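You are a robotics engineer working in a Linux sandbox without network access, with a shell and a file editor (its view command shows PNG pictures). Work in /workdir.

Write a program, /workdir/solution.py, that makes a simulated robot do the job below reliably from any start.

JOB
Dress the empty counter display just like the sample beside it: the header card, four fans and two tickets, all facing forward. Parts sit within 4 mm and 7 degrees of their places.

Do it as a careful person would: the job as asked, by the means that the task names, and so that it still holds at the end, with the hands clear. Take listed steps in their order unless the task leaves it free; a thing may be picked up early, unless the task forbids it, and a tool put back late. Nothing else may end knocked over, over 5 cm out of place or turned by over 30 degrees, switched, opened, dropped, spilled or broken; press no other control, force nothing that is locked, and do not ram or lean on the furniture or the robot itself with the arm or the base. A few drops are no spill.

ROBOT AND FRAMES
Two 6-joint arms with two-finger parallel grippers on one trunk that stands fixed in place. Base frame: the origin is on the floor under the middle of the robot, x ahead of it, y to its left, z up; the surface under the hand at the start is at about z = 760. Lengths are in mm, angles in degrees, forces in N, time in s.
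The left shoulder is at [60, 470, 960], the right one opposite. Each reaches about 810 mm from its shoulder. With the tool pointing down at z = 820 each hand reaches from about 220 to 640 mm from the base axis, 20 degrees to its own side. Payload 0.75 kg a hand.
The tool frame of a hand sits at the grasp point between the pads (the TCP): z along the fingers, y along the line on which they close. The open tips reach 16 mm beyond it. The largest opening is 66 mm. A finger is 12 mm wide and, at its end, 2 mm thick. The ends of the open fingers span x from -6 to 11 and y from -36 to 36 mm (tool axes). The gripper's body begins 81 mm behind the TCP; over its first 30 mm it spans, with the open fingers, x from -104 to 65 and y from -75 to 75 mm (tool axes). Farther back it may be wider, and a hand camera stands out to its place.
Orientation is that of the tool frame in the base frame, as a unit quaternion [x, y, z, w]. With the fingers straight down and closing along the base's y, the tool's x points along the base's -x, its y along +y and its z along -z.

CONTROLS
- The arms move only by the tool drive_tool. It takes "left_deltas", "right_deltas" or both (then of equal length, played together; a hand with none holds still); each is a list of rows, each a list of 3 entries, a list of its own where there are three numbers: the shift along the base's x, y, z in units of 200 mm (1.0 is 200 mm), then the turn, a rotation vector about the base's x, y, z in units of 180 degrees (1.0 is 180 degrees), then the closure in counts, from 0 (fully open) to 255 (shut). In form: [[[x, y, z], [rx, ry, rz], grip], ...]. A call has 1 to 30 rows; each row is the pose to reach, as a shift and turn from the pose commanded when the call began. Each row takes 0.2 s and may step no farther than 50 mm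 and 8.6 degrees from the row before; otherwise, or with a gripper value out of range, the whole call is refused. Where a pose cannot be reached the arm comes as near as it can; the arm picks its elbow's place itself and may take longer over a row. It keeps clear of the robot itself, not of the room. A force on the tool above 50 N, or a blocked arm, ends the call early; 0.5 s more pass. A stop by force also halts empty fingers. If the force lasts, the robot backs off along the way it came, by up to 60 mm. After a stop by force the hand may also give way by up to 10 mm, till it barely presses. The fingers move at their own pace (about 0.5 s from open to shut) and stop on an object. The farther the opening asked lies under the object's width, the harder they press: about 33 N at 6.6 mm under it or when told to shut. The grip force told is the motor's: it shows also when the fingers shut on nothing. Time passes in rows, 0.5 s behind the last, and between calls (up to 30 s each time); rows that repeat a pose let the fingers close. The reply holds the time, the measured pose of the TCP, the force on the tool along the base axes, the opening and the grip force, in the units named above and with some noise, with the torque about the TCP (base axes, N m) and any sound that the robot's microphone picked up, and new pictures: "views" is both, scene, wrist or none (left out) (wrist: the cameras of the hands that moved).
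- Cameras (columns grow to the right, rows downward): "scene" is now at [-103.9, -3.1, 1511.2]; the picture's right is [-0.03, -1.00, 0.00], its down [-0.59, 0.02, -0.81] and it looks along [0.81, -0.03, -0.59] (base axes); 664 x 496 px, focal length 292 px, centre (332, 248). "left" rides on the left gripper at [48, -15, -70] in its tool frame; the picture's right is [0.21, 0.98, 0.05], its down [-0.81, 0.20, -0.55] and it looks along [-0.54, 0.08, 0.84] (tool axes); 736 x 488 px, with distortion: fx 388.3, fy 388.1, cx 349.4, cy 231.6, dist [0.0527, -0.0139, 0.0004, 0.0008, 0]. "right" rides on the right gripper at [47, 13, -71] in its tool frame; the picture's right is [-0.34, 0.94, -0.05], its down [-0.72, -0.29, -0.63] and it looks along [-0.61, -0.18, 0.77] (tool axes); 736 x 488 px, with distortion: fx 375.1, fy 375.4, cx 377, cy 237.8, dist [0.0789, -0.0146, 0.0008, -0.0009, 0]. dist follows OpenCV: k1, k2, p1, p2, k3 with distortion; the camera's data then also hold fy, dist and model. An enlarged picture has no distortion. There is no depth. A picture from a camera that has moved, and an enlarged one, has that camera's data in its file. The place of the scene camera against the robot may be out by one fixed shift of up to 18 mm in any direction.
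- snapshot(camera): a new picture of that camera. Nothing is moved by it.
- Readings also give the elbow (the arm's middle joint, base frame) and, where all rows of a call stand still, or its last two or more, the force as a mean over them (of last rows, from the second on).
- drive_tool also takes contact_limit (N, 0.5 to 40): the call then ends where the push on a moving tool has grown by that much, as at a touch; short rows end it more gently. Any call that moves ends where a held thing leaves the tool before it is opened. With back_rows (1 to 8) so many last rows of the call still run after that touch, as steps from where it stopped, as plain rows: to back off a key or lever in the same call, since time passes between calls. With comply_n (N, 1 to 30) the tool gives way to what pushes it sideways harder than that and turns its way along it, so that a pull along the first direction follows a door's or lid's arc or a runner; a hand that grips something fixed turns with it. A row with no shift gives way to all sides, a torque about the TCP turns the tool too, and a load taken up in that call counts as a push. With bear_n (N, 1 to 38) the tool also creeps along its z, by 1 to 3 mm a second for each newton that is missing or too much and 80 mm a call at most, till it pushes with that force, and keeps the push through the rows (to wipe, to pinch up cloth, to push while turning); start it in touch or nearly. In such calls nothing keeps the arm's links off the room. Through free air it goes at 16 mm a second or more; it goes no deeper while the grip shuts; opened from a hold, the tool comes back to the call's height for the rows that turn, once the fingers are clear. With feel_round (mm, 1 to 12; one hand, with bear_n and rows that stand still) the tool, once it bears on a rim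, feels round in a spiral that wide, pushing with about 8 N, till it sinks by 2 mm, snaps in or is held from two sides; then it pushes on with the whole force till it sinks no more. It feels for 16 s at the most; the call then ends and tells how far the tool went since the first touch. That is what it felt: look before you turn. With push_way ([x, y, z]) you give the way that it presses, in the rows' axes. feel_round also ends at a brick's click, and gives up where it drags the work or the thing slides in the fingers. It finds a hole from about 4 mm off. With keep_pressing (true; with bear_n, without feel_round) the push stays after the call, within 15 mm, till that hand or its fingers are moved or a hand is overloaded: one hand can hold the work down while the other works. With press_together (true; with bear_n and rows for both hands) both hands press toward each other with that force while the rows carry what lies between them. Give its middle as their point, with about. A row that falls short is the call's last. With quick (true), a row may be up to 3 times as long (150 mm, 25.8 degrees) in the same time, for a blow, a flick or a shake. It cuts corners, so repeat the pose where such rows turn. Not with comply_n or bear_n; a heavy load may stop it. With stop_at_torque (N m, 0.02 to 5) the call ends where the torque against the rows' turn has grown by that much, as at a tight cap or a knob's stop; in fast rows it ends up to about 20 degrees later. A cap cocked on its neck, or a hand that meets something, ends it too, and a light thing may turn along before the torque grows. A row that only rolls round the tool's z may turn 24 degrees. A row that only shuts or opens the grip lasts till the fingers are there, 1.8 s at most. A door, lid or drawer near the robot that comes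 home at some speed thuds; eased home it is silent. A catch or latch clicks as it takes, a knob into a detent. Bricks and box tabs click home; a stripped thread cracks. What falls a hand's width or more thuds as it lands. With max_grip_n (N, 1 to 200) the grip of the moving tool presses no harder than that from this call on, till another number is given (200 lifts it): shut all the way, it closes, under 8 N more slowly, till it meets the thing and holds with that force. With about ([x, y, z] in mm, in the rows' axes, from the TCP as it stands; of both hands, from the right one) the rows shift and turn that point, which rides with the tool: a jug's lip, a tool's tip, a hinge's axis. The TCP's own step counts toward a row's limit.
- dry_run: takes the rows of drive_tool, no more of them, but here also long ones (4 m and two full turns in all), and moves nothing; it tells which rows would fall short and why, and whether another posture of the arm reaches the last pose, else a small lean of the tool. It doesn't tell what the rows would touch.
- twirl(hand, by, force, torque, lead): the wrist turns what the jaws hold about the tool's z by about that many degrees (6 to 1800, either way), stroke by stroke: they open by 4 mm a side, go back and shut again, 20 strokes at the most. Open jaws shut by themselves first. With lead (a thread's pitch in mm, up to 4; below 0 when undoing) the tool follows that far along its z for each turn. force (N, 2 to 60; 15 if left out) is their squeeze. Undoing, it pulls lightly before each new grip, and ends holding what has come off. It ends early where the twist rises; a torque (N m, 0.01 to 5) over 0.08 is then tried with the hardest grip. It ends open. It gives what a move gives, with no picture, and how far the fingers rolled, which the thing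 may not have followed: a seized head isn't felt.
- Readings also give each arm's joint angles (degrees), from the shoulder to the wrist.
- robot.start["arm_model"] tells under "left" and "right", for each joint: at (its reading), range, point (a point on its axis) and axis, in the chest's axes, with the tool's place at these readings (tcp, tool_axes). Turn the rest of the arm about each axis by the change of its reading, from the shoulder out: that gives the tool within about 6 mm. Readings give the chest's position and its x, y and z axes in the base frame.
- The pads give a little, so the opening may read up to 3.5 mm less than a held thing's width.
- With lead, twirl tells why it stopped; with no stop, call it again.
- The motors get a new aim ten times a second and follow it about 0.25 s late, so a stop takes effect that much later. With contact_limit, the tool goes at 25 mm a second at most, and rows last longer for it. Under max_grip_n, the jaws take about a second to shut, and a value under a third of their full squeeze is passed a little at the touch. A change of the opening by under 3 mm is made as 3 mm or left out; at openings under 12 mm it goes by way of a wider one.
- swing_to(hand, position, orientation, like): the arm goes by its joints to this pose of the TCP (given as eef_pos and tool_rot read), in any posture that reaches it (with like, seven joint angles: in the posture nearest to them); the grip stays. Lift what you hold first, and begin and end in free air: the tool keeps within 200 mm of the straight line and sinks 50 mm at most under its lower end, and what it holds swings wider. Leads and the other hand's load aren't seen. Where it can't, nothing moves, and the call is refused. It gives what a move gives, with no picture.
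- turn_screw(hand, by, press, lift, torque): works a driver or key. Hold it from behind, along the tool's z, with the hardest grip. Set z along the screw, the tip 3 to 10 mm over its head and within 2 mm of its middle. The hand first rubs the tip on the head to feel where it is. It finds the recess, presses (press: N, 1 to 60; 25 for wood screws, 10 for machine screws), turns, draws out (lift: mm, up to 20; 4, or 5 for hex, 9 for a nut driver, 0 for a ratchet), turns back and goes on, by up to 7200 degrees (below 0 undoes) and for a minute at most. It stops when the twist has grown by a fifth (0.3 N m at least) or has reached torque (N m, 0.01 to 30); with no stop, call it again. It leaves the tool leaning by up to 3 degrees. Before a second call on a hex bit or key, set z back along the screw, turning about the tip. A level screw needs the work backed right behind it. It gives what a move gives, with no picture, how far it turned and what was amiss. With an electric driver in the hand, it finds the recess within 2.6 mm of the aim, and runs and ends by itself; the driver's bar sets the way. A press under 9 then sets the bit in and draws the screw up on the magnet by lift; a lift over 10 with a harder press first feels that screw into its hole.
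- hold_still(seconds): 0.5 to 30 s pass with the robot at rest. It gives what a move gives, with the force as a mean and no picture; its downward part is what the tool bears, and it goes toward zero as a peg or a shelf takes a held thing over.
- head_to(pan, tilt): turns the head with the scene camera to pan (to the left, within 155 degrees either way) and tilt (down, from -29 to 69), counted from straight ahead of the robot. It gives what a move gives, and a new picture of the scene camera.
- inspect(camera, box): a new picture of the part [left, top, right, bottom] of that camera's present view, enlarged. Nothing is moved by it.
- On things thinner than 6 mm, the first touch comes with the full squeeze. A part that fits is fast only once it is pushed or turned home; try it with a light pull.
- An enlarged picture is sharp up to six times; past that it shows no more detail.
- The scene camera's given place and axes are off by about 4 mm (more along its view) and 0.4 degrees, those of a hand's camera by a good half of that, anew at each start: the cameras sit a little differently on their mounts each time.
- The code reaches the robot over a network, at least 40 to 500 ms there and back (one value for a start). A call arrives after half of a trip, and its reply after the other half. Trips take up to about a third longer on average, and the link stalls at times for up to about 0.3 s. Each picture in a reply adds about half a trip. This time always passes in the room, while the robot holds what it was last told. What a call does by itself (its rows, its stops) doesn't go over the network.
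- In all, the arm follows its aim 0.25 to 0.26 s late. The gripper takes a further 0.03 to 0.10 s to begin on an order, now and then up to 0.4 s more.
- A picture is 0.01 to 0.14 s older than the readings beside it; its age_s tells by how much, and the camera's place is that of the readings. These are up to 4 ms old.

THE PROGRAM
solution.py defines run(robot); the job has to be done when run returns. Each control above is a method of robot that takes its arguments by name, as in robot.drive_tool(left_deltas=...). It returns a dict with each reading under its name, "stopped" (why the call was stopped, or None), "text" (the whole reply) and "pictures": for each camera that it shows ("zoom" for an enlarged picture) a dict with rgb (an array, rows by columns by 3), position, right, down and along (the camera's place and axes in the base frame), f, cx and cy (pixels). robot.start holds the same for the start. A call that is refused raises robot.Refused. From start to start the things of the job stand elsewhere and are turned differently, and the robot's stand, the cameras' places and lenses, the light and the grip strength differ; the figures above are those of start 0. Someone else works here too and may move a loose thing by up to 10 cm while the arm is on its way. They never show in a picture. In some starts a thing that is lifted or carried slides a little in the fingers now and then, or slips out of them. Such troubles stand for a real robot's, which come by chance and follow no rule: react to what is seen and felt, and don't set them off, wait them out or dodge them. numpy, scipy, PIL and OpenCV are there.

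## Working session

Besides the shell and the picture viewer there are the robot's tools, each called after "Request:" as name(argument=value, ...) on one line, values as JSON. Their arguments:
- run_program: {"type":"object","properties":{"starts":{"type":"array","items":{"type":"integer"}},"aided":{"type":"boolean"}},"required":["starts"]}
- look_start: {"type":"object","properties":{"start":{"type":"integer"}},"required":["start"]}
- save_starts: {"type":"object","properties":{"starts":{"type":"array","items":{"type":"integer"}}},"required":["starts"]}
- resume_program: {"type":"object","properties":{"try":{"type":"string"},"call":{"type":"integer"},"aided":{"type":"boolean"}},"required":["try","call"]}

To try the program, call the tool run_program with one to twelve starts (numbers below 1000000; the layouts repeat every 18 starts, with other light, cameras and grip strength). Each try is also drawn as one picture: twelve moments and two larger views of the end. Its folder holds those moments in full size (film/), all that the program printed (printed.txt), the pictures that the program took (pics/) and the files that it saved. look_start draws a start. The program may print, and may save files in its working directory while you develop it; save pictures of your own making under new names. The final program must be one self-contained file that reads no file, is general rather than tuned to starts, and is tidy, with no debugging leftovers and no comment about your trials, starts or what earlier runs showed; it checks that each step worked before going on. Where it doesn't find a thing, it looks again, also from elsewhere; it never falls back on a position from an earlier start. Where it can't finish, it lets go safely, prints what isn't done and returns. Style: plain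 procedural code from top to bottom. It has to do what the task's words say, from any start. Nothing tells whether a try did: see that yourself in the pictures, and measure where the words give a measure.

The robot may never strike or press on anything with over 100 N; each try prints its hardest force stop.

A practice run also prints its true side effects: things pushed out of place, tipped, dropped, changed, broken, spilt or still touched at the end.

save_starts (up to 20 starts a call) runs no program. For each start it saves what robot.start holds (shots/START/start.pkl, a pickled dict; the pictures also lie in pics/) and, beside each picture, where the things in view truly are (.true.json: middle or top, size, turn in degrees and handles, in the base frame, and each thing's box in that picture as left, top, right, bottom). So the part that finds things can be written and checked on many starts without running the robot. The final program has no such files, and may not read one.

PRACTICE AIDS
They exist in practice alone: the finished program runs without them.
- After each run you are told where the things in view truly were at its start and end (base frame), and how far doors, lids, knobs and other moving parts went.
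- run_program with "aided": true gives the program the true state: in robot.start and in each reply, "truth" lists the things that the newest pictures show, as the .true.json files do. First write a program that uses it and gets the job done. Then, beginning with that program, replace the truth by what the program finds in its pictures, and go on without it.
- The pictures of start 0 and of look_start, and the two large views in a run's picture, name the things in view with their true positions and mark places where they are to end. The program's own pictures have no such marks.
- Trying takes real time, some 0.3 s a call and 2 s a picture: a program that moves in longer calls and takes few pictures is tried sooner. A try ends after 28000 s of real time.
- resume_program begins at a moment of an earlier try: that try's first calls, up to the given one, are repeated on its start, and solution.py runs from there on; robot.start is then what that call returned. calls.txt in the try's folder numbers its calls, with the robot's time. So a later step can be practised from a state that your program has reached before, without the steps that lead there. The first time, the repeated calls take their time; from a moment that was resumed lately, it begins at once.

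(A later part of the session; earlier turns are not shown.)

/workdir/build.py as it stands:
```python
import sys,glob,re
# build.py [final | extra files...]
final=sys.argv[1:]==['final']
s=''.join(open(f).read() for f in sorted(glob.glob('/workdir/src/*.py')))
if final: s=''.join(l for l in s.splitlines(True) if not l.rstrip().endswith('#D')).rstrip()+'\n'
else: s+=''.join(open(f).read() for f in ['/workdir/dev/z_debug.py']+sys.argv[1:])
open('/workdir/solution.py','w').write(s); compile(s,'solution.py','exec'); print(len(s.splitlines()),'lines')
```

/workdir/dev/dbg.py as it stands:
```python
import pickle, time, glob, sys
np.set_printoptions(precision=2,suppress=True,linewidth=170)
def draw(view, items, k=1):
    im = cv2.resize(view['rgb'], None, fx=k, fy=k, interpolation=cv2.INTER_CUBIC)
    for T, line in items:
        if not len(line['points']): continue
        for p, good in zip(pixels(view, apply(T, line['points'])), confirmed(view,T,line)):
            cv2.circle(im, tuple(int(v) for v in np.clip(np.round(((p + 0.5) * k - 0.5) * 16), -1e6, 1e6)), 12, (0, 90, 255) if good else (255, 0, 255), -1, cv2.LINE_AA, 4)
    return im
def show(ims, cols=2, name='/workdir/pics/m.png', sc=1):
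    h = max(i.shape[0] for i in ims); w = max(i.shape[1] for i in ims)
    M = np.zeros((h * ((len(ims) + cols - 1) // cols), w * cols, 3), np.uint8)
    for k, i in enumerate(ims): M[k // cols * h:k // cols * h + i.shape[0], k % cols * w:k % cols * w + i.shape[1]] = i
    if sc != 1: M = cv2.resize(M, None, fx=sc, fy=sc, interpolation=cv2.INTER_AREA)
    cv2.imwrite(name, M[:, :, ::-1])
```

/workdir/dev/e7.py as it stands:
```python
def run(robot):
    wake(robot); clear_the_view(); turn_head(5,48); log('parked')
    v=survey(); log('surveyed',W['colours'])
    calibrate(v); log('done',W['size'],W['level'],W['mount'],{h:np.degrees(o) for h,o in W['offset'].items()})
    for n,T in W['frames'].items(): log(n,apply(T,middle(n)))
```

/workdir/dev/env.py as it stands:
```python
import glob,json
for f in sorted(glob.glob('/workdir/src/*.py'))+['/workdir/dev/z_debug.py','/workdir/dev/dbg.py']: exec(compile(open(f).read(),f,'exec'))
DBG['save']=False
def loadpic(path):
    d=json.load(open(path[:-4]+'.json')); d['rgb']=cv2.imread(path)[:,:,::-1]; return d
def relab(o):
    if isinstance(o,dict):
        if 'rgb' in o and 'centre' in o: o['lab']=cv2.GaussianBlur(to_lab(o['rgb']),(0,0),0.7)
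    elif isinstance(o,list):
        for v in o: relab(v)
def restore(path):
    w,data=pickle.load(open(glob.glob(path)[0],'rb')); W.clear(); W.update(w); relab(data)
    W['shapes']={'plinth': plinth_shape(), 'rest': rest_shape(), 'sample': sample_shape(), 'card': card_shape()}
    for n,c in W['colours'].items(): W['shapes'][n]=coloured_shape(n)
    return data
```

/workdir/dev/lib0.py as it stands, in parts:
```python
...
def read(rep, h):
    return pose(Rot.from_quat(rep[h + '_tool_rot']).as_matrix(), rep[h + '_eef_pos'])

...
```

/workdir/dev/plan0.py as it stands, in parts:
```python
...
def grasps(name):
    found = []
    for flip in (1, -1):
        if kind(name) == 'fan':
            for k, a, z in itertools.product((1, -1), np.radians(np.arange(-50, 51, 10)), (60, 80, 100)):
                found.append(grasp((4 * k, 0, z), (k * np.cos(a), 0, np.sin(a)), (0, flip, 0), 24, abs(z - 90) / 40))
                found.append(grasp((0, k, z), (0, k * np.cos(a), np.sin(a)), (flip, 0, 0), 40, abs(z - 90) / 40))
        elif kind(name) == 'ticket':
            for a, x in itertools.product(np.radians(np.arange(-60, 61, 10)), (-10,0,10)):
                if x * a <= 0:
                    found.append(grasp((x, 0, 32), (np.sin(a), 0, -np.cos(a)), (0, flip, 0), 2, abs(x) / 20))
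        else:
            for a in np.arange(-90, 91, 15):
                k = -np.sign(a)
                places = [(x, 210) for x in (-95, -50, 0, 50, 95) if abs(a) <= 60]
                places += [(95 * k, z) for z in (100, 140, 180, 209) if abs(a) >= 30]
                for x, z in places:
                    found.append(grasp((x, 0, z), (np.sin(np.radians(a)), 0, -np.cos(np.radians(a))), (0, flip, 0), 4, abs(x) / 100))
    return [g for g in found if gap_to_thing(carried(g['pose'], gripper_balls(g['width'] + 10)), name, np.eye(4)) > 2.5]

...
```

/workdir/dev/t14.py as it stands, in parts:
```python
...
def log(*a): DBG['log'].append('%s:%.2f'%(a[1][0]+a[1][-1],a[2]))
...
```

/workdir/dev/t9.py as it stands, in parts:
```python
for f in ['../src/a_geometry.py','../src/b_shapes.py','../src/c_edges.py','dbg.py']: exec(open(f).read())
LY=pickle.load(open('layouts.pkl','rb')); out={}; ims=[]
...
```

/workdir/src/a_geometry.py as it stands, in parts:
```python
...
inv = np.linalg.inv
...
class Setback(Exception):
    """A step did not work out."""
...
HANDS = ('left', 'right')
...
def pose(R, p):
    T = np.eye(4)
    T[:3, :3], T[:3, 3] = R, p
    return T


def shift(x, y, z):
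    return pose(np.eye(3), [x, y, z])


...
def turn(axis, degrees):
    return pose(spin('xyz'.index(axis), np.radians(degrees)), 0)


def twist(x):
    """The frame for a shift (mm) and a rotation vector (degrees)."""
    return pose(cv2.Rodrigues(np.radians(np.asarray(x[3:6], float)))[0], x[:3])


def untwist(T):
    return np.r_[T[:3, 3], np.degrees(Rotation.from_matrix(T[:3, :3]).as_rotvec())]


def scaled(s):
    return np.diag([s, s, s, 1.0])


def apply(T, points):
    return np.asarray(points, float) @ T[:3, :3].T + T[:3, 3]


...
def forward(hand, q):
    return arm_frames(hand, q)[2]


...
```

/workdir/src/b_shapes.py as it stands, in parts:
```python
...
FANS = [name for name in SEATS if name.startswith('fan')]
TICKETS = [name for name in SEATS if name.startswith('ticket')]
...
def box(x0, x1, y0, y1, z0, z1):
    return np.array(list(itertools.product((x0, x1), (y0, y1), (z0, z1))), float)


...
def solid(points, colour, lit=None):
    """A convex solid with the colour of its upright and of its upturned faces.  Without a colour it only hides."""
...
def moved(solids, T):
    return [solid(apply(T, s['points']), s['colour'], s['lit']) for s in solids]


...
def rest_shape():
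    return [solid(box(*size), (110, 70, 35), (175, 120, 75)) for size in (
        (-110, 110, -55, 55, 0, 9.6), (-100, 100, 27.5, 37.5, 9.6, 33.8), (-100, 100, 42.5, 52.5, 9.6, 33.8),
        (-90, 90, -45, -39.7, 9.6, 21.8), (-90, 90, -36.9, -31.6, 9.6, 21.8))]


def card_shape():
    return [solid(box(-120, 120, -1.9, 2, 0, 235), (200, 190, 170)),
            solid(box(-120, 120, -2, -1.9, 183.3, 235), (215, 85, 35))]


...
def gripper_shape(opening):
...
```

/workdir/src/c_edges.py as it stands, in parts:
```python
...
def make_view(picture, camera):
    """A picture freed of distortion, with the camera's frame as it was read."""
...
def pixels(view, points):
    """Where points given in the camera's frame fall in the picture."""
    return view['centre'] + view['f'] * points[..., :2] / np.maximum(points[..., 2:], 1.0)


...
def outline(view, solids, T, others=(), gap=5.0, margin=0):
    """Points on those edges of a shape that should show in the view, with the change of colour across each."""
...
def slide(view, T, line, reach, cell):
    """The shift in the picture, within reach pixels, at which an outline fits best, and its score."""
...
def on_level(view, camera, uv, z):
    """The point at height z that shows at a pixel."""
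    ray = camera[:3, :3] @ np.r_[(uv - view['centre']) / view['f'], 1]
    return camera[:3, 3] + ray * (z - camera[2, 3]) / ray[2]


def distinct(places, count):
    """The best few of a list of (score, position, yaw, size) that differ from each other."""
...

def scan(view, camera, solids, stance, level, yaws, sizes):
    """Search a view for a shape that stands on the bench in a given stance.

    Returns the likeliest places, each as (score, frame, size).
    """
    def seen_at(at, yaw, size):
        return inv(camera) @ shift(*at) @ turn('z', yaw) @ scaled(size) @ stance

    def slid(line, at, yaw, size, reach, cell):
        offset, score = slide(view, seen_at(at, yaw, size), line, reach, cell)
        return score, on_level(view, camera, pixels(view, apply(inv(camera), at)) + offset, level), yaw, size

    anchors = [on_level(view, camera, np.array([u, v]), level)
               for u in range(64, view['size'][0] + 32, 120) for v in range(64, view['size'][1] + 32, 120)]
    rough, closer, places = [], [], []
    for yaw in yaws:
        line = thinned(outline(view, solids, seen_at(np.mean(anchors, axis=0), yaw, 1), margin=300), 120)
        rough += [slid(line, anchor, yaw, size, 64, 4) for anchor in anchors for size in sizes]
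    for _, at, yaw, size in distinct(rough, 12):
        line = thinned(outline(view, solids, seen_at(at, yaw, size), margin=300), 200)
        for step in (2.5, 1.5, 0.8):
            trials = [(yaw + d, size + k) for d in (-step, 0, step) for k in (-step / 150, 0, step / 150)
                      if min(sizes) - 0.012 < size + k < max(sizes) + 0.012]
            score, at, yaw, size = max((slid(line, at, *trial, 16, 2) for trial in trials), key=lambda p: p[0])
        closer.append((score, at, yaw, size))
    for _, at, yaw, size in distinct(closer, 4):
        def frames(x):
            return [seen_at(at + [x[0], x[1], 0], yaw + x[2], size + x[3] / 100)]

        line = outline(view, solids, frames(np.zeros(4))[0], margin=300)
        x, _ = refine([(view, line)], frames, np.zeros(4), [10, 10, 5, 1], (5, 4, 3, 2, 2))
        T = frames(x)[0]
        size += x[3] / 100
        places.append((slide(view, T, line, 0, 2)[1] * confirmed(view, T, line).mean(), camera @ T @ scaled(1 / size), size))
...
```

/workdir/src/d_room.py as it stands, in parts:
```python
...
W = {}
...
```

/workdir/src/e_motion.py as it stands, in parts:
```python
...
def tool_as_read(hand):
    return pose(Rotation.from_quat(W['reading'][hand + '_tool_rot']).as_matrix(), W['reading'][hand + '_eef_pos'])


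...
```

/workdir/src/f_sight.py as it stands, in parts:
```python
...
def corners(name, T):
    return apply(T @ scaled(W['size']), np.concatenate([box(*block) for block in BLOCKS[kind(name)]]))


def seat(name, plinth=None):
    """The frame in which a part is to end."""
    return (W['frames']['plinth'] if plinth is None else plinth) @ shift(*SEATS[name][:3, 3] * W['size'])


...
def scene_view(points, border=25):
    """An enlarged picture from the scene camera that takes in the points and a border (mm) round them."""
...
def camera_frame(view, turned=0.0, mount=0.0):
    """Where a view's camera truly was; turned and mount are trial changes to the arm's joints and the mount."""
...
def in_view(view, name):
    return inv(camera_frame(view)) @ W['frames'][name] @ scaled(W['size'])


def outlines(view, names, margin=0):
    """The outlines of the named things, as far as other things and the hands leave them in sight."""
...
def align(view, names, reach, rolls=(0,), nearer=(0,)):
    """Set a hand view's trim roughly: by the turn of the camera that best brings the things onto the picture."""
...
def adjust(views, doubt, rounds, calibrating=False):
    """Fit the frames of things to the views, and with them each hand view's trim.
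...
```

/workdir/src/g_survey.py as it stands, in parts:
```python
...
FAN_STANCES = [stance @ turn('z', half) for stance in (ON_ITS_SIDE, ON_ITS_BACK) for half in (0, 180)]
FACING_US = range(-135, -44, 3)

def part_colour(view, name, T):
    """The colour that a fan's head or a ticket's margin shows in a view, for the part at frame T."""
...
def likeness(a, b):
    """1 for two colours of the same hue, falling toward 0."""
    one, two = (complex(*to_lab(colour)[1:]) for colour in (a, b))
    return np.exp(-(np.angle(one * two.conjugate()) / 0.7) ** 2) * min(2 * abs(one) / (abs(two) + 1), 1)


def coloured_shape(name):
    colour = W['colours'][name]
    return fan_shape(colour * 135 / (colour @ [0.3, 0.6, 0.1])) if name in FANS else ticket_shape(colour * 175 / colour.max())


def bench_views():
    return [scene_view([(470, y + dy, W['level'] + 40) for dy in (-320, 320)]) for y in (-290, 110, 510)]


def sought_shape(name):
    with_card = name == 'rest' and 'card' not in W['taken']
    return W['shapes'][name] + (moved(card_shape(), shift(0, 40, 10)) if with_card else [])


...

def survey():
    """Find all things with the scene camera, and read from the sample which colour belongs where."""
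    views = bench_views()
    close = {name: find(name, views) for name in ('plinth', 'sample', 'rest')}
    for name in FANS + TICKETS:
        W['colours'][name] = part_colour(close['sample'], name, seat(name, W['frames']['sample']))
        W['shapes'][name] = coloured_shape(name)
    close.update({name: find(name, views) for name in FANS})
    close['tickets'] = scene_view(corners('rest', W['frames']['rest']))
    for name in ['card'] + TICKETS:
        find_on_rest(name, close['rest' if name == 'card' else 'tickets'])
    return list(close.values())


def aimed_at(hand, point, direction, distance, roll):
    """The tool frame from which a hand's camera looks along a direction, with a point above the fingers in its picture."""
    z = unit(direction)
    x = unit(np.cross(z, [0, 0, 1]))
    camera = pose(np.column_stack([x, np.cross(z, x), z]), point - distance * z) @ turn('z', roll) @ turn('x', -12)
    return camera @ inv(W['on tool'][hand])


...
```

```bash
cd /workdir && python3 - <<'E'
s=open('src/c_edges.py').read()
s=s.replace('''def scan(view, camera, solids, stance, level, yaws, sizes):
    """Search a view for a shape that stands on the bench in a given stance.
''','''def scan(view, camera, solids, stance, level, yaws, sizes):
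    """Search a view for a shape that stands on the bench in a given stance, turned by one of the yaws.
''')
s=s.replace("distinct(rough, 12)","distinct(rough, 8)").replace("distinct(closer, 4)","distinct(closer, 3)")
open('src/c_edges.py','w').write(s)
s=open('src/g_survey.py').read()
a=s.index("def sought_shape"); b=s.index("def survey")
s=s[:a]+'''def candidates(name, views, stances, yaws):
    """Where a thing may be, likeliest first, as (score, frame, size)."""
    shape, found = W['shapes'][name], []
    if name == 'rest' and 'card' not in W['taken']:
        shape = shape + moved(card_shape() + [solid(box(-125, 125, -4, 4, 110, 240), None)], shift(0, 40, 10))
    sizes = [W['size']] if 'plinth' in W['frames'] else np.arange(0.88, 1.15, 0.035)
    for view, stance in itertools.product(views, stances):
        for score, T, size in scan(view, camera_frame(view), shape, stance, W['level'], yaws, sizes):
            like = 2 * likeness(part_colour(view, name, T), W['colours'][name]) if name in FANS else 1
            found.append((score * like, T, size))
    return sorted(found, key=lambda f: -f[0])


def find(name, views, stances=(np.eye(4),)):
    """Find a thing in the views and make sure of it in a close view of its own, which is returned."""
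    for _, T, _ in candidates(name, views, stances, range(0, 360, 8) if name in FANS else FACING_US)[:3]:
        view = scene_view(corners(name, T), 45)
        score, T, size = candidates(name, [view], [shift(*-T[:2, 3], -W['level']) @ T], range(-6, 7, 2))[0]
        log('find', name, round(score, 2), T[:3, 3], round(size, 3))  #D
        if score > (0.35 if 'plinth' not in W['frames'] else 0.2):
            if 'plinth' not in W['frames']:
                W['size'] = size
            W['frames'][name] = T
            return view
    raise Setback(f'the {name} is not to be seen')


def find_on_rest(name, view):
    """Find the card or a ticket in its slot in the rest."""
    best = 0.0, None
    places = [(x, 40, lean) for x in range(-12, 13, 6) for lean in (-1.6, 0, 1.6)] if name == 'card' else [
        (x, -38.3, 0) for x in range(-72, 73, 4)]
    for x, y, lean in places:
        W['frames'][name] = W['frames']['rest'] @ shift(*np.array([x, y, 9.6]) * W['size']) @ turn('x', lean)
        like = 1.0 if name == 'card' else likeness(part_colour(view, name, W['frames'][name]), W['colours'][name])
        for line in outlines(view, [name]).values():
            best = max(best, (like * slide(view, in_view(view, name), line, 4, 2)[1], W['frames'][name]), key=lambda b: b[0])
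    log('on rest', name, round(best[0], 2))  #D
    del W['frames'][name]
    if best[0] < 0.12:
        raise Setback(f'the {name} is not on the rest')
    W['frames'][name] = best[1]


'''+s[b:]
s=s.replace("close.update({name: find(name, views) for name in FANS})","close.update({name: find(name, views, FAN_STANCES[:1]) for name in FANS})")
s=s.replace("""    close['tickets'] = scene_view(corners('rest', W['frames']['rest']))
""","""    close['card'] = scene_view(corners('card', W['frames']['rest'] @ shift(0, 40, 10)))
""").replace("close['rest' if name == 'card' else 'tickets']","close['card' if name == 'card' else 'rest']")
open('src/g_survey.py','w').write(s)
s=open('dev/z_debug.py').read()
s+='''def guarded(f):
    def run(robot):
        cv2.setNumThreads(1)
        try: f(robot)
        except Exception: log(traceback.format_exc()); print('EXC')
    return run
'''
open('dev/z_debug.py','w').write(s)
s=open('dev/e7.py').read(); open('dev/e7.py','w').write('@guarded\n'+s)
E
python3 build.py dev/e7.py; cd dev; export OMP_NUM_THREADS=1 OPENBLAS_NUM_THREADS=1; time (python3 t14.py 0 5 7 9 > o1.txt 2>&1 &  python3 t14.py 2 11 10 15 > o2.txt 2>&1; wait); cat o1.txt o2.txt
```

```text
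1080 lines
0 ph:0.50 se:0.33 rt:0.24 f1:0.93 f2:0.39 f3:0.65 f4:0.86 cd:0.61 t1:0.29 t2:0.49 maxerr 4 1
the ticket 1 is not on the rest
5 ph:0.54 se:0.35 rt:0.24 f1:0.81 f2:0.68 f3:0.77 f4:0.80 cd:0.58 t1:0.10 maxerr 18 1
7 ph:0.58 se:0.35 rt:0.22 f1:0.92 f2:0.41 f3:0.59 f4:0.85 cd:0.58 t1:0.15 t2:0.55 maxerr 13 1
9 ph:0.63 se:0.38 rt:0.26 f1:1.07 f2:0.65 f3:0.86 f4:1.00 cd:0.51 t1:0.45 t2:0.51 maxerr 19 2
2 ph:0.55 se:0.40 rt:0.24 f1:0.91 f2:0.69 f3:0.66 f4:0.77 cd:0.63 t1:0.32 t2:0.53 maxerr 10 2
the rest is not to be seen
11 ph:0.64 se:0.39 rt:0.13 rt:0.13 rt:0.03 maxerr 2 0
the rest is not to be seen
10 ph:0.60 se:0.37 rt:0.19 rt:0.19 rt:0.19 maxerr 1 0
15 ph:0.66 se:0.40 rt:0.22 f1:0.89 f2:0.66 f3:0.64 f4:0.78 cd:0.57 t1:0.38 t2:0.52 maxerr 2 2
real	2m4.820s
user	3m48.964s
sys	0m0.586s
```

```bash
cd /workdir/dev && cat > t13.py <<'E'
exec(open('env.py').read())
ims=[]
for s,k in ((1,1.012),(5,.982),(9,1.1)):
    p=loadpic(sorted(glob.glob(f'../runs/012_start{s}/pics/*_zoom.png'))[5])
    v=make_view(p,'scene')
    M=rest_shape()+moved(card_shape()+[solid(box(-125, 125, -4, 4, 60, 240), None)],shift(0,40,10))
    r=max(scan(v,v['read'],M,np.eye(4),760,FACING_US,[k]),key=lambda r:r[0]); print(r[0])
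    T=inv(v['read'])@r[1]@scaled(r[2]); ims.append(draw(v,[(T,outline(v,M,T))]))
L=pickle.load(open('../runs/011_start11/log.pkl','rb')); t=[r['pictures']['zoom'] for r in L if r['tag']=='tile'][0]['rgb']
ims.append(cv2.resize(t[150:400,170:502],None,fx=2,fy=2,interpolation=cv2.INTER_CUBIC))
show([i[40:430] for i in ims])
E
python3 t13.py
```

```text
0.39433826910001096
0.3088569580170876
0.32107331840949654
```

View /workdir/pics/m.png

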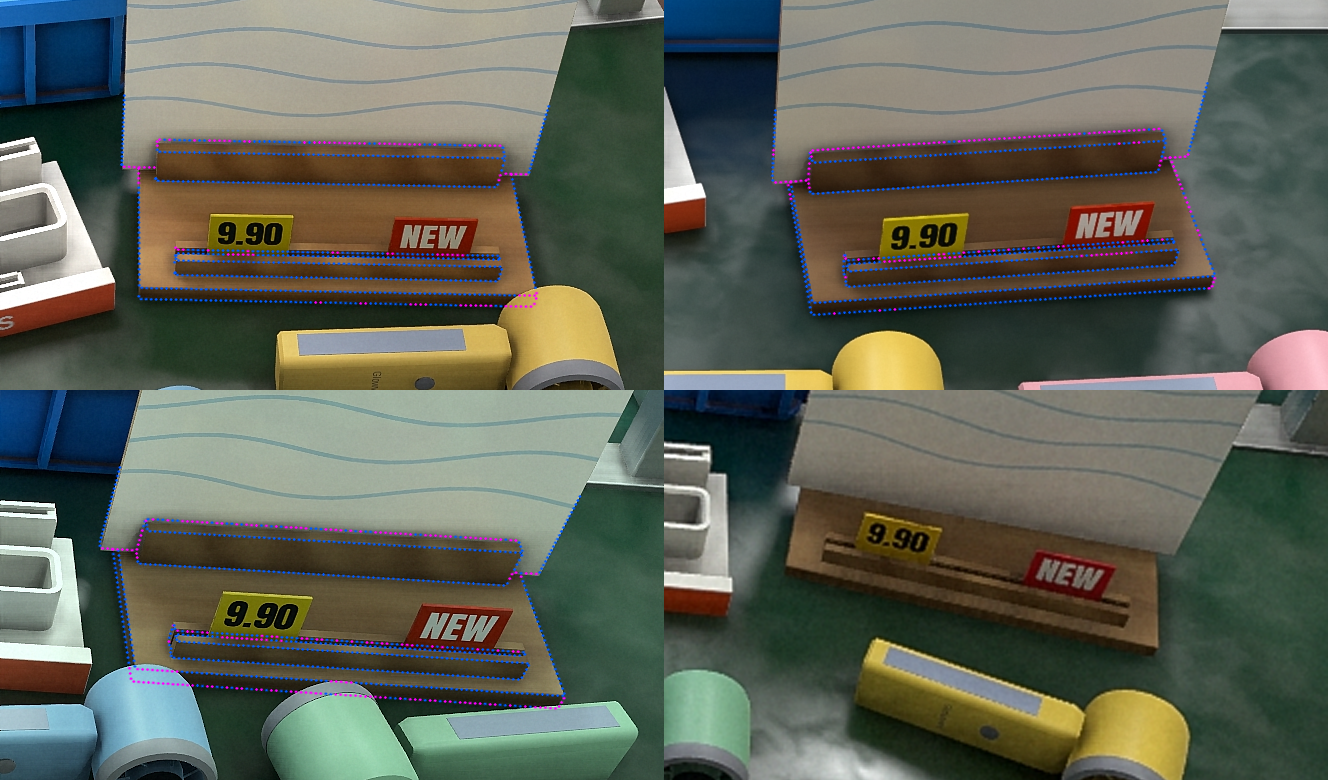

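```bash
cd /workdir/dev && cat > t13.py <<'E'
exec(open('env.py').read())
LY=pickle.load(open('lay.pkl','rb'))
for s in range(18):
    F=LY[s]['frames']; print(s,(untwist(inv(F['rest'])@F['card'])/LY[s]['size'])[[0,1,2,5]].round(),end=' ')
ims=[]
for f in ('011_start11','006_start11'):
    L=pickle.load(open(f'../runs/{f}/log.pkl','rb'))
    for r in L:
        if r['tag'] in('start','head'):
            tr=r['truth']; tr=tr['things'] if isinstance(tr,dict) else tr
            print('\n',f,[(t['name'][-6:],t['centre'],t['yaw'],t['tilt']) for t in tr if t['name'] in('header card','card rest')])
            v=make_view(r['pictures']['scene'],'scene'); u,w=pixels(v,apply(inv(v['read']),[540,-285,800])).astype(int)
            ims.append(cv2.resize(v['rgb'][w-60:w+40,u-60:u+60],None,fx=3,fy=3,interpolation=cv2.INTER_CUBIC))
show(ims,4)
E
python3 t13.py
```

```text
0 [-0. 40. 10.  0.] 1 [ 1. 41. 10.  0.] 2 [ 0. 41. 10.  0.] 3 [ 1. 41. 10.  0.] 4 [ 0. 41. 10.  0.] 5 [-1. 41. 10.  0.] 6 [ 0. 40. 10.  0.] 7 [-1. 41. 10.  0.] 8 [-0. 41. 10.  0.] 9 [ 0. 40. 10.  0.] 10 [ 0. 41. 10.  0.] 11 [ 0. 26. 10.  2.] 12 [ 0. 41. 10. -0.] 13 [-1. 41. 10.  0.] 14 [-0. 40. 10. -0.] 15 [-0. 40. 10.  0.] 16 [ 0. 41. 10.  0.] 17 [-1. 41. 10. -0.] 
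 011_start11 [('r card', [546.0, -289.0, 874.0], -100.0, 2), ('d rest', [522.0, -284.0, 769.0], -102.0, 0)]

 011_start11 [('r card', [546.0, -289.0, 874.0], -100.0, 2)]

 006_start11 [('r card', [546.0, -289.0, 874.0], -100.0, 2), ('d rest', [522.0, -284.0, 769.0], -102.0, 0)]

 006_start11 [('r card', [546.0, -289.0, 874.0], -100.0, 2)]
```

View /workdir/pics/m.png

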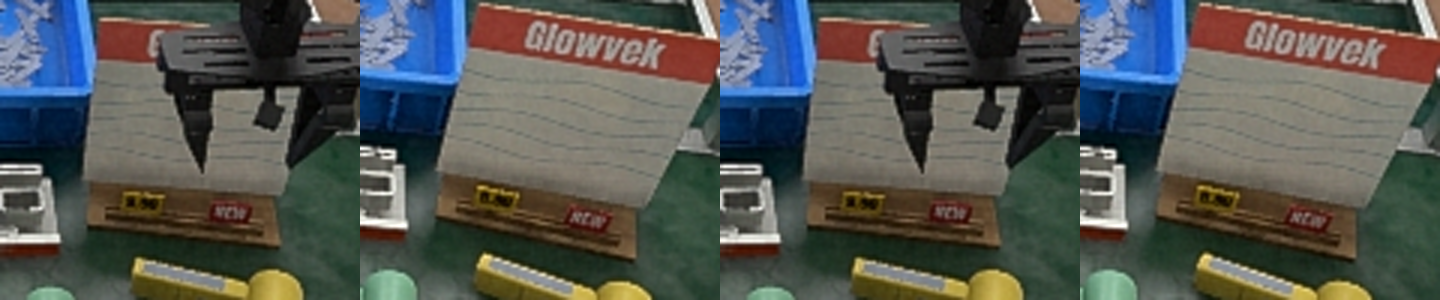

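```bash
cd /workdir && python3 - <<'E'
s=open('src/g_survey.py').read()
s=s.replace('''    shape, found = W['shapes'][name], []
    if name == 'rest' and 'card' not in W['taken']:
        shape = shape + moved(card_shape() + [solid(box(-125, 125, -4, 4, 110, 240), None)], shift(0, 40, 10))
''','''    found = []
''').replace("camera_frame(view), shape, stance","camera_frame(view), W['shapes'][name], stance")
a=s.index("def find_on_rest"); b=s.index("def aimed_at")
s=s[:a]+'''def find_near(name, view, frames, reach):
    """Find a thing within reach (mm) of one of the given frames, at the same height."""
    W['frames'][name] = frames[len(frames) // 2]
    camera, best = camera_frame(view), (0.0, None)
    for line, T in itertools.product(outlines(view, [name]).values(), frames):
        ahead = inv(camera) @ T @ scaled(W['size'])
        offset, score = slide(view, ahead, line, reach * view['f'] / ahead[2, 3], 2)
        T = pose(T[:3, :3], on_level(view, camera, pixels(view, ahead[:3, 3]) + offset, T[2, 3]))
        like = likeness(part_colour(view, name, T), W['colours'][name]) if name in W['colours'] else 1
        best = max(best, (score * like, T), key=lambda b: b[0])
    log('near', name, round(best[0], 2))  #D
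    if best[0] < 0.12:
        raise Setback(f'the {name} is not to be seen')
    W['frames'][name] = best[1]


def find_rest_under_card():
    guess = W['frames']['card'] @ shift(0, -40 * W['size'], 0)
    guess = shift(*guess[:2, 3], W['level']) @ turn('z', np.degrees(np.arctan2(guess[1, 0], guess[0, 0])))
    view = scene_view(corners('rest', guess), 45)
    find_near('rest', view, [guess @ turn('z', a) for a in range(-8, 9)], 45)
    return view


def find_on_rest(name, view):
    find_near(name, view, [W['frames']['rest'] @ shift(*np.array([x, -38.3, 9.6]) * W['size']) for x in range(-72, 73, 4)], 2.5)


def survey():
    """Find all things with the scene camera, and read from the sample which colour belongs where."""
    views = bench_views()
    close = {name: find(name, views) for name in ('plinth', 'sample')}
    for name in FANS + TICKETS:
        W['colours'][name] = part_colour(close['sample'], name, seat(name, W['frames']['sample']))
        W['shapes'][name] = coloured_shape(name)
    close.update({name: find(name, views, FAN_STANCES[:1]) for name in FANS})
    close['card'] = find('card', views, [shift(0, 0, 9.6)])
    close['rest'] = find_rest_under_card()
    for name in TICKETS:
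        find_on_rest(name, close['rest'])
    return list(close.values())


'''+s[b:]
open('src/g_survey.py','w').write(s)
E
python3 build.py dev/e7.py; cd dev; export OMP_NUM_THREADS=1 OPENBLAS_NUM_THREADS=1; time (python3 t14.py 5 9 > o1.txt 2>&1 &  python3 t14.py 11 10 > o2.txt 2>&1; wait); cat o1.txt o2.txt
```

```text
1090 lines
the ticket 1 is not to be seen
5 ph:0.54 se:0.35 f1:0.81 f2:0.68 f3:0.77 f4:0.80 cd:0.48 rt:0.33 t1:0.10 maxerr 41 1
the card is not to be seen
9 ph:0.63 se:0.38 f1:1.07 f2:0.65 f3:0.86 f4:1.00 cd:0.07 cd:0.08 cd:0.08 maxerr 15 0
11 ph:0.64 se:0.39 f1:0.88 f2:0.65 f3:0.75 f4:0.73 cd:0.39 rt:0.26 t1:0.30 t2:0.46 maxerr 11 1
10 ph:0.60 se:0.37 f1:0.97 f2:0.62 f3:0.83 f4:0.92 cd:0.43 rt:0.33 t1:0.32 t2:0.53 maxerr 6 0
real	1m4.520s
user	2m7.712s
sys	0m0.455s
```

```bash
cd /workdir && python3 - <<'E'
s=open('src/g_survey.py').read()
s=s.replace("""    return [scene_view([(470, y + dy, W['level'] + 40) for dy in (-320, 320)]) for y in (-290, 110, 510)]""","""    return [scene_view(np.add([(250, 0, 0), (720, 0, 260), (480, -300, 0), (480, 300, 0)], [0, y, W['level']]))
            for y in (-290, 110, 510)]""")
s=s.replace("find('card', views, [shift(0, 0, 9.6)])","find('card', views, CARD_STANCES)")
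s=s.replace("FACING_US =","CARD_STANCES = [shift(0, 0, 9.6) @ turn('x', lean) for lean in (-1.4, 1.4)]\nFACING_US =")
s=s.replace("if best[0] < 0.12:","if best[0] < 0.08:")
open('src/g_survey.py','w').write(s)
E
python3 build.py dev/e7.py
```

```text
1092 lines
```

Request:
run_program(starts=[1,9,5], aided=true)

```text
start 1: the program ran to its end; ended at 80 s after 31 calls; force stops 0; side effects: none; picture: runs/013_start1/film.png
truly, at the start (base frame, mm): display plinth middle [469.0, 183.0, 772.0], turned -67.0 degrees; header card middle [582.0, -82.0, 879.0], turned -86.0 degrees; display fan middle [430.0, -140.0, 777.0], turned -85.0 degrees; display fan middle [331.0, 47.0, 777.0], turned -68.0 degrees; display fan middle [279.0, 482.0, 777.0], turned -66.0 degrees; display fan middle [307.0, 268.0, 777.0], turned -87.0 degrees; shelf ticket middle [507.0, -136.0, 783.0], turned -86.0 degrees; shelf ticket middle [501.0, -37.0, 783.0], turned -86.0 degrees; card rest middle [542.0, -84.0, 769.0], turned -86.0 degrees; trim strip middle [658.0, 236.0, 767.0], turned 125.0 degrees; trim strip middle [662.0, 307.0, 766.0], turned 135.0 degrees; trim strip middle [653.0, 373.0, 767.0], turned 90.0 degrees; trim strip middle [626.0, 429.0, 770.0], turned 133.0 degrees; trim strip middle [682.0, 186.0, 769.0], turned 120.0 degrees; trim strip middle [687.0, 276.0, 763.0], turned 132.0 degrees; trim strip middle [682.0, 357.0, 770.0], turned 96.0 degrees
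truly, at the end (base frame, mm): display plinth middle [469.0, 183.0, 772.0], turned -67.0 degrees; header card middle [582.0, -82.0, 879.0], turned -86.0 degrees; display fan middle [430.0, -140.0, 777.0], turned -85.0 degrees; display fan middle [331.0, 47.0, 777.0], turned -68.0 degrees; display fan middle [279.0, 482.0, 777.0], turned -66.0 degrees; display fan middle [307.0, 268.0, 777.0], turned -87.0 degrees; shelf ticket middle [507.0, -136.0, 783.0], turned -86.0 degrees; shelf ticket middle [501.0, -37.0, 783.0], turned -86.0 degrees; carton flap middle [320.0, 701.0, 971.0], turned to 125.0 degrees (shut 0.0, open 150.0); fan carton middle [347.0, 745.0, 847.0], turned 147.0 degrees; carton flap middle [314.0, 856.0, 971.0], turned to 125.0 degrees (shut 0.0, open 150.0)
truly, parts that move: carton flap turns from 0 (shut) to 150 (open) degrees: 125 at the start, 125 to 125 on the way, 125 at the end; carton flap turns from 0 (shut) to 150 (open) degrees: 125 at the start, 125 to 125 on the way, 125 at the end; carton flap turns from 0 (shut) to 150 (open) degrees: 125 at the start, 125 to 125 on the way, 125 at the end
EXC

start 9: the program ran to its end; ended at 149 s after 49 calls; force stops 0; side effects: none; picture: runs/013_start9/film.png
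truly, at the start (base frame, mm): display plinth middle [612.0, -38.0, 790.0], turned -90.0 degrees; header card middle [667.0, -331.0, 905.0], turned -90.0 degrees; display fan middle [468.0, 79.0, 796.0], turned 84.0 degrees; display fan middle [488.0, -147.0, 796.0], turned -86.0 degrees; display fan middle [498.0, 283.0, 796.0], turned -94.0 degrees; display fan middle [501.0, -367.0, 796.0], turned 104.0 degrees; shelf ticket middle [584.0, -384.0, 802.0], turned -90.0 degrees; shelf ticket middle [584.0, -278.0, 802.0], turned -90.0 degrees; card rest middle [624.0, -331.0, 787.0], turned -90.0 degrees
truly, at the end (base frame, mm): display plinth middle [612.0, -38.0, 790.0], turned -90.0 degrees; header card middle [667.0, -331.0, 905.0], turned -90.0 degrees; display fan middle [468.0, 79.0, 796.0], turned 84.0 degrees; display fan middle [488.0, -147.0, 796.0], turned -86.0 degrees; display fan middle [498.0, 283.0, 796.0], turned -94.0 degrees; display fan middle [501.0, -367.0, 796.0], turned 104.0 degrees; shelf ticket middle [584.0, -384.0, 802.0], turned -90.0 degrees; shelf ticket middle [584.0, -278.0, 802.0], turned -90.0 degrees
truly, parts that move: carton flap turns from 0 (shut) to 150 (open) degrees: 125 at the start, 125 to 125 on the way, 125 at the end; carton flap turns from 0 (shut) to 150 (open) degrees: 125 at the start, 125 to 125 on the way, 125 at the end; carton flap turns from 0 (shut) to 150 (open) degrees: 125 at the start, 125 to 125 on the way, 125 at the end; carton flap turns from 0 (shut) to 150 (open) degrees: 125 at the start, 125 to 125 on the way, 125 at the end

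start 5: the program ran to its end; ended at 145 s after 50 calls; force stops 0; side effects: none; picture: runs/013_start5/film.png
truly, at the start (base frame, mm): display plinth middle [587.0, 196.0, 784.0], turned -72.0 degrees; header card middle [629.0, -92.0, 886.0], turned -80.0 degrees; display fan middle [437.0, 12.0, 789.0], turned -87.0 degrees; display fan middle [464.0, 253.0, 789.0], turned -83.0 degrees; display fan middle [453.0, -187.0, 789.0], turned -84.0 degrees; display fan middle [440.0, 462.0, 789.0], turned -81.0 degrees; shelf ticket middle [564.0, -152.0, 795.0], turned -80.0 degrees; shelf ticket middle [547.0, -59.0, 795.0], turned -80.0 degrees; card rest middle [591.0, -99.0, 781.0], turned -80.0 degrees
truly, at the end (base frame, mm): display plinth middle [587.0, 196.0, 784.0], turned -72.0 degrees; header card middle [629.0, -92.0, 886.0], turned -80.0 degrees; display fan middle [437.0, 12.0, 789.0], turned -87.0 degrees; display fan middle [464.0, 253.0, 789.0], turned -83.0 degrees; display fan middle [453.0, -187.0, 789.0], turned -84.0 degrees; display fan middle [440.0, 462.0, 789.0], turned -81.0 degrees; shelf ticket middle [564.0, -152.0, 795.0], turned -80.0 degrees; shelf ticket middle [547.0, -59.0, 795.0], turned -80.0 degrees; carton flap middle [451.0, 738.0, 984.0], turned to 125.0 degrees (shut 0.0, open 150.0); carton flap middle [508.0, 809.0, 984.0], turned to 125.0 degrees (shut 0.0, open 150.0)
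truly, parts that move: carton flap turns from 0 (shut) to 150 (open) degrees: 125 at the start, 125 to 125 on the way, 125 at the end; carton flap turns from 0 (shut) to 150 (open) degrees: 125 at the start, 125 to 125 on the way, 125 at the end; carton flap turns from 0 (shut) to 150 (open) degrees: 125 at the start, 125 to 125 on the way, 125 at the end; carton flap turns from 0 (shut) to 150 (open) degrees: 125 at the start, 125 to 125 on the way, 125 at the end
```

```bash
cd /workdir && cat runs/013_start*/dbg.txt | cut -c1-420
```

```text
  10    1   14 #0 parked
  32   13   14 #0 find plinth 0.68 [479.33 184.28 760.  ] 1.012
  42   19   14 #0 find sample 0.43 [428.11 556.69 760.  ] 1.011
  47   21   14 #0 find fan 1 1.06 [431.74 -58.02 780.58] 1.017
  52   24   14 #0 find fan 2 0.76 [304.69 126.67 780.39] 1.014
  57   26   14 #0 find fan 3 0.78 [250.32 568.94 780.25] 1.011
  61   29   14 #0 find fan 4 0.98 [309.12 358.94 780.34] 1.012
  66   32   14 #0 find card 0.6 [592.03 -86.37 769.86] 1.013
  67   32   14 #0 near rest 0.46
  67   32   14 #0 near ticket 1 0.49
  67   32   14 #0 near ticket 2 0.56
  67   32   14 #0 surveyed {'fan 1': array([207., 173.,  69.]), 'fan 2': array([104. , 136.5, 168.5]), 'fan 3': array([219. , 152.5, 152. ]), 'fan 4': array([151. , 199.5, 163. ]), 'ticket 1': array([108.5,  39.5,  34.5]), 'ticket 2': array([152.5, 124. ,  34.5])}
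  87   33   80 #0 STOP None ["left hand out of reach, approached as far as the arm can: row 12 (row 12: the arm would meet the robot's body; short by 16.0 mm and 8.0 degrees)"]
  87   33   80 #0 Traceback (most recent call last):
  File "solution.py", line 1084, in run
    try: f(robot)
         ~^^^^^^^
  File "solution.py", line 1091, in run
    calibrate(v); log('done',W['size'],W['level'],W['mount'],{h:np.degrees(o) for h,o in W['offset'].items()})
    ~~~~~~~~~^^^
  File "solution.py", line 1024, in calibrate
    travel(hand, q, 50)
    ~~~~~~^^^^^^^^^^^^^
  File "solution.py", line 711, in travel
    follow(hand, [q])
    ~~~~~~^^^^^^^^^^^
  File "solution.py", line 631, in follow
    drive(hand, aims + aims[-1:], pace)
    ~~~~~^^^^^^^^^^^^^^^^^^^^^^^^^^^^^^
  File "solution.py", line 615, in drive
    raise Setback(reply['stopped'] or f'the {hand} arm fell short')
<run_path>.Setback: the left arm fell short

  10    1   16 #0 parked
  30   13   16 #0 find plinth 0.62 [610.97 208.83 760.  ] 0.982
  43   19   16 #0 find sample 0.33 [597.01 514.37 760.  ] 0.986
  47   21   16 #0 find fan 1 0.93 [450.83 103.73 779.04] 0.983
  52   24   16 #0 find fan 2 0.83 [474.14 353.11 779.26] 0.987
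  57   26   16 #0 find fan 3 0.87 [ 461.73 -102.19  779.07] 0.98
  61   29   16 #0 find fan 4 0.89 [447.46 569.35 779.36] 0.989
  67   32   16 #0 find card 0.51 [650.52 -89.79 769.14] 0.976
  68   32   16 #0 near rest 0.33
  68   32   16 #0 near ticket 1 0.25
  68   32   16 #0 near ticket 2 0.63
  68   32   16 #0 surveyed {'fan 1': array([185.5, 155.5,  77.5]), 'fan 2': array([ 92., 128., 155.]), 'fan 3': array([197., 142., 150.]), 'fan 4': array([139.5, 187.5, 155. ]), 'ticket 1': array([92. , 48. , 49.5]), 'ticket 2': array([130., 109.,  26.])}
 139   47  145 #1 cal [(0.78), (0.16), (0.8), (0.83), (0.87), (0.89), (0.83), (0.15), (0.77), (0.79), (0.82), (0.81), (0.95), (0.87), (0.9), (0.95), (0.84), (0.89), (0.94), (0.88)]
 139   47  145 #1 done 0.9560864473011155 764.3608566216591 {'left': array([-0.53, -0.88,  2.42,  0.09, -0.02, -0.  ]), 'right': array([-1.12, -0.05, -0.7 , -0.08, -0.1 , -0.09]), 'scene': array([ 1.99,  9.73, 10.51,  0.07,  0.36, -0.35])} {'left': array([ 0.53,  0.17, -0.2 , -0.71, -1.2 ,  0.75]), 'right': array([ 1.14,  0.34, -0.11, -3.52, -1.77, -5.13])}
 139   47  145 #1 plinth [593.43 195.94 783.54]
 139   47  145 #1 sample [577.26 492.65 905.37]
 139   47  145 #1 fan 1 [442.26  11.28 788.14]
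 139   47  145 #1 fan 2 [468.87 254.03 788.23]
 139   47  145 #1 fan 3 [ 458.84 -189.27  788.25]
 139   47  145 #1 fan 4 [444.11 463.17 788.45]
 139   47  145 #1 card [636.38 -93.55 885.87]
 139   47  145 #1 rest [ 597.63 -100.83  780.56]
 139   47  145 #1 ticket 1 [ 571.62 -154.62  793.2 ]
 139   47  145 #1 ticket 2 [553.71 -60.44 793.65]
  11    1   17 #0 parked
  32   13   17 #0 find plinth 0.68 [645.85 -35.63 760.  ] 1.101
  44   19   17 #0 find sample 0.42 [681.94 332.84 760.  ] 1.1
  48   21   17 #0 find fan 1 1.14 [485.78  -8.83 784.02] 1.1
  53   24   17 #0 find fan 2 0.74 [508.74 -52.52 783.87] 1.099
  58   26   17 #0 find fan 3 0.85 [531.45 391.62 783.98] 1.096
  63   28   17 #0 find fan 4 1.09 [ 551.5  -467.82  784.06] 1.1
  69   32   17 #0 find card 0.54 [ 699.35 -338.61  771.61] 1.099
  70   32   17 #0 near rest 0.42
  70   32   17 #0 near ticket 1 0.5
  70   32   17 #0 near ticket 2 0.6
  70   32   17 #0 surveyed {'fan 1': array([190., 179.,  81.]), 'fan 2': array([101.5, 148. , 173. ]), 'fan 3': array([195.5, 156.5, 153. ]), 'fan 4': array([153.5, 218. , 177.5]), 'ticket 1': array([103.5,  38.5,  32. ]), 'ticket 2': array([142., 130.,  30.])}
 141   48  149 #1 cal [(0.79), (0.76), (0.77), (0.74), (0.8), (0.76), (0.91), (0.87), (0.87), (0.81), (0.83), (0.86), (0.97), (0.85), (0.95), (0.94), (0.91), (0.89), (0.97), (0.9)]
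 141   48  149 #1 done 1.0737300115195432 767.6751221376081 {'left': array([-2.24,  0.92,  5.52,  0.23,  0.04,  0.05]), 'right': array([ 3.61,  1.79, -5.54, -0.17, -0.05, -0.1 ]), 'scene': array([ 2.  ,  7.43,  2.26, -0.25, -0.21, -0.22])} {'left': array([-0.7 ,  0.31, -0.39,  4.56, -0.02,  0.  ]), 'right': array([ 0.32,  0.3 , -0.32, -0.37, -2.57,  0.05])}
 141   48  149 #1 plinth [620.72 -33.17 789.27]
 141   48  149 #1 sample [653.95 326.48 926.16]
 141   48  149 #1 fan 1 [475.47  84.17 794.86]
 141   48  149 #1 fan 2 [ 496.   -142.84  794.87]
 141   48  149 #1 fan 3 [503.36 292.05 795.06]
 141   48  149 #1 fan 4 [ 510.4  -366.69  795.47]
 141   48  149 #1 card [ 678.77 -328.8   904.56]
 141   48  149 #1 rest [ 634.74 -329.36  785.98]
 141   48  149 #1 ticket 1 [ 594.28 -383.15  801.03]
 141   48  149 #1 ticket 2 [ 593.86 -275.7   800.96]
```

```bash
cd /workdir && tail -3 runs/013_start1/calls.txt | cut -c1-600; ls runs/013_start1/film; cd dev; cat > t17.py <<'E'
exec(open('env.py').read())
LY=pickle.load(open('lay.pkl','rb')); ims=[]
for s in (5,9):
    views,sv=restore(f'../runs/013_start{s}/k000_cal.pkl')
    for v in views: align(v, W['frames'], 80, range(-12, 13, 3), (-24, -8, 8, 24))
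    if s==5:
        for i in (1,7): v=views[i]; ims.append(draw(v,[(in_view(v,n),l) for n,l in outlines(v,W['frames']).items()]))
    adjust(views+sv,{n:15 for n in W['frames']},[(8,6,5,4),(4,3,3)],True)
    # move to truth
    tr=LY[s]['frames']; N=[n for n in tr if n not in('sample','card')]
    A=np.array([W['frames'][n][:2,3] for n in N])@[1,1j]; B=np.array([tr[n][:2,3] for n in N])@[1,1j]
    k,b=np.polyfit(A,B,1); print(s,abs(k),np.angle(k,1),np.abs(k*A+b-B),W['size']*abs(k))
    S=shift(b.real,b.imag,LY[s]['level'])@turn('z',np.angle(k,1))@scaled(abs(k))@shift(0,0,-W['level'])
    print('scene',untwist(inv(sv[0]['read'])@S@camera_frame(sv[0])@scaled(1/abs(k))))
    from scipy.optimize import least_squares
    for h in HANDS:
        V=[v for i,v in enumerate(views) if v['camera']==h and (s,i) not in((5,1),(5,7))]; C=[S@camera_frame(v)@scaled(1/abs(k)) for v in V]
        res=lambda x:np.array([untwist(inv(c)@forward(h,v['q']+np.radians(x[:6]))@W['on tool'][h]@twist(x[6:])) for v,c in zip(V,C)])
        x=least_squares(lambda x:np.r_[(res(x)/[1,1,1,.15,.15,.15]).ravel(),x/([5]*6+[3]*3+[.25]*3)],np.zeros(12)).x
        print(h,x,res(x).std(0))
show(ims)
E
python3 t17.py; python3 - <<'E'
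from PIL import Image
a=Image.open('/workdir/pics/m.png'); import glob
b=Image.open(sorted(glob.glob('/workdir/runs/013_start1/film/*'))[-1]); print(b.size); b.thumbnail((700,488))
m=Image.new('RGB',(a.width+b.width,488)); m.paste(a,(0,0)); m.paste(b,(a.width,0)); m.resize((m.width*3//4,366)).save('/workdir/pics/m.png')
E
```

```text
29 76.6 s drive_tool
30 76.7 s snapshot
31 79.8 s drive_tool
00_0s.png
01_5s.png
02_13s.png
03_16s.png
04_27s.png
05_33s.png
06_45s.png
07_53s.png
08_60s.png
09_68s.png
10_75s.png
11_80s.png
5 0.9939998753589853 -0.20727819223395286 [0.32 0.79 0.3  0.44 0.38 0.53 0.53 0.63] 0.9504348368539008
scene [-1.67 14.1  11.75  0.09  0.49 -0.23]
left [ 0.1  -0.87  0.8  -0.8  -0.91  0.49  0.35 -0.29  5.3   0.    0.03  0.02] [1.9  1.1  0.39 0.12 0.14 0.14]
right [ 1.7  -0.21  0.56 -3.79 -1.76 -4.63 -2.18  0.55 -0.6   0.03  0.41  0.32] [1.58 1.37 1.39 0.2  0.21 0.09]
9 0.9889786317134254 -0.1883648963246147 [0.34 0.02 0.19 0.13 1.18 0.59 0.9  0.79] 1.0615123913463447
scene [ 4.16 12.95  7.19 -0.22 -0.03 -0.01]
left [-1.57  0.43 -0.28  4.45 -0.11 -0.19  0.25  1.89  4.43  0.28 -0.31 -0.22] [1.84 0.81 1.12 0.16 0.22 0.06]
right [ 0.37 -0.91  1.25 -0.35 -2.75  0.06  0.97  2.88 -4.56 -0.1   0.12  0.09] [3.69 1.16 1.51 0.27 0.2  0.06]
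(640, 400)
```

View /workdir/pics/m.png

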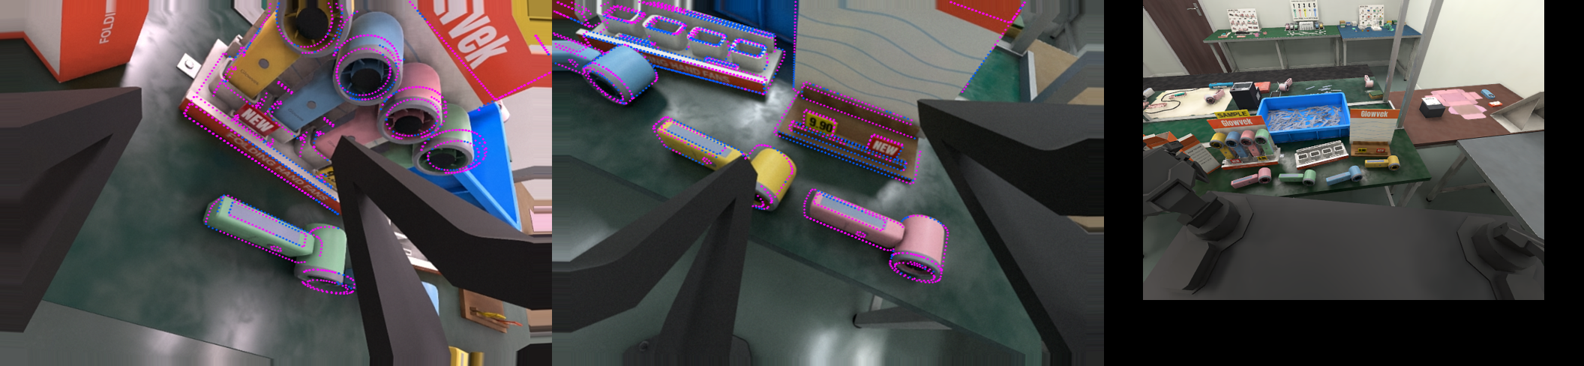

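```bash
cd /workdir/dev; cat > t18.py <<'E'
exec(open('env.py').read())
ims=[]
L=pickle.load(open('../runs/007_start2/log.pkl','rb')); last=None
for r in L:
    if 'left_eef_pos' in r: last=r
    if r['tag']=='finger':
        for h,p in r['pictures'].items():
            if h in HANDS and len(ims)<3:
                W['reading']=last; v=make_view(p,h); T=inv(v['read'])@tool_as_read(h); im=(255*(v['rgb']/255)**.6).astype(np.uint8)
                for s in gripper_shape(last[h+'_grip_width'])[:2]:
                    for a,b in s['points'][s['edges']]:
                        P=apply(T,np.linspace(a,b,60)); 
                        for u in pixels(v,P[P[:,2]>10]): cv2.circle(im,tuple(u.astype(int).tolist()),1,(255,255,0),-1)
                ims.append(im)
show([ims[0],ims[2]])
E
python3 t18.py
```

```text
(no output)
```

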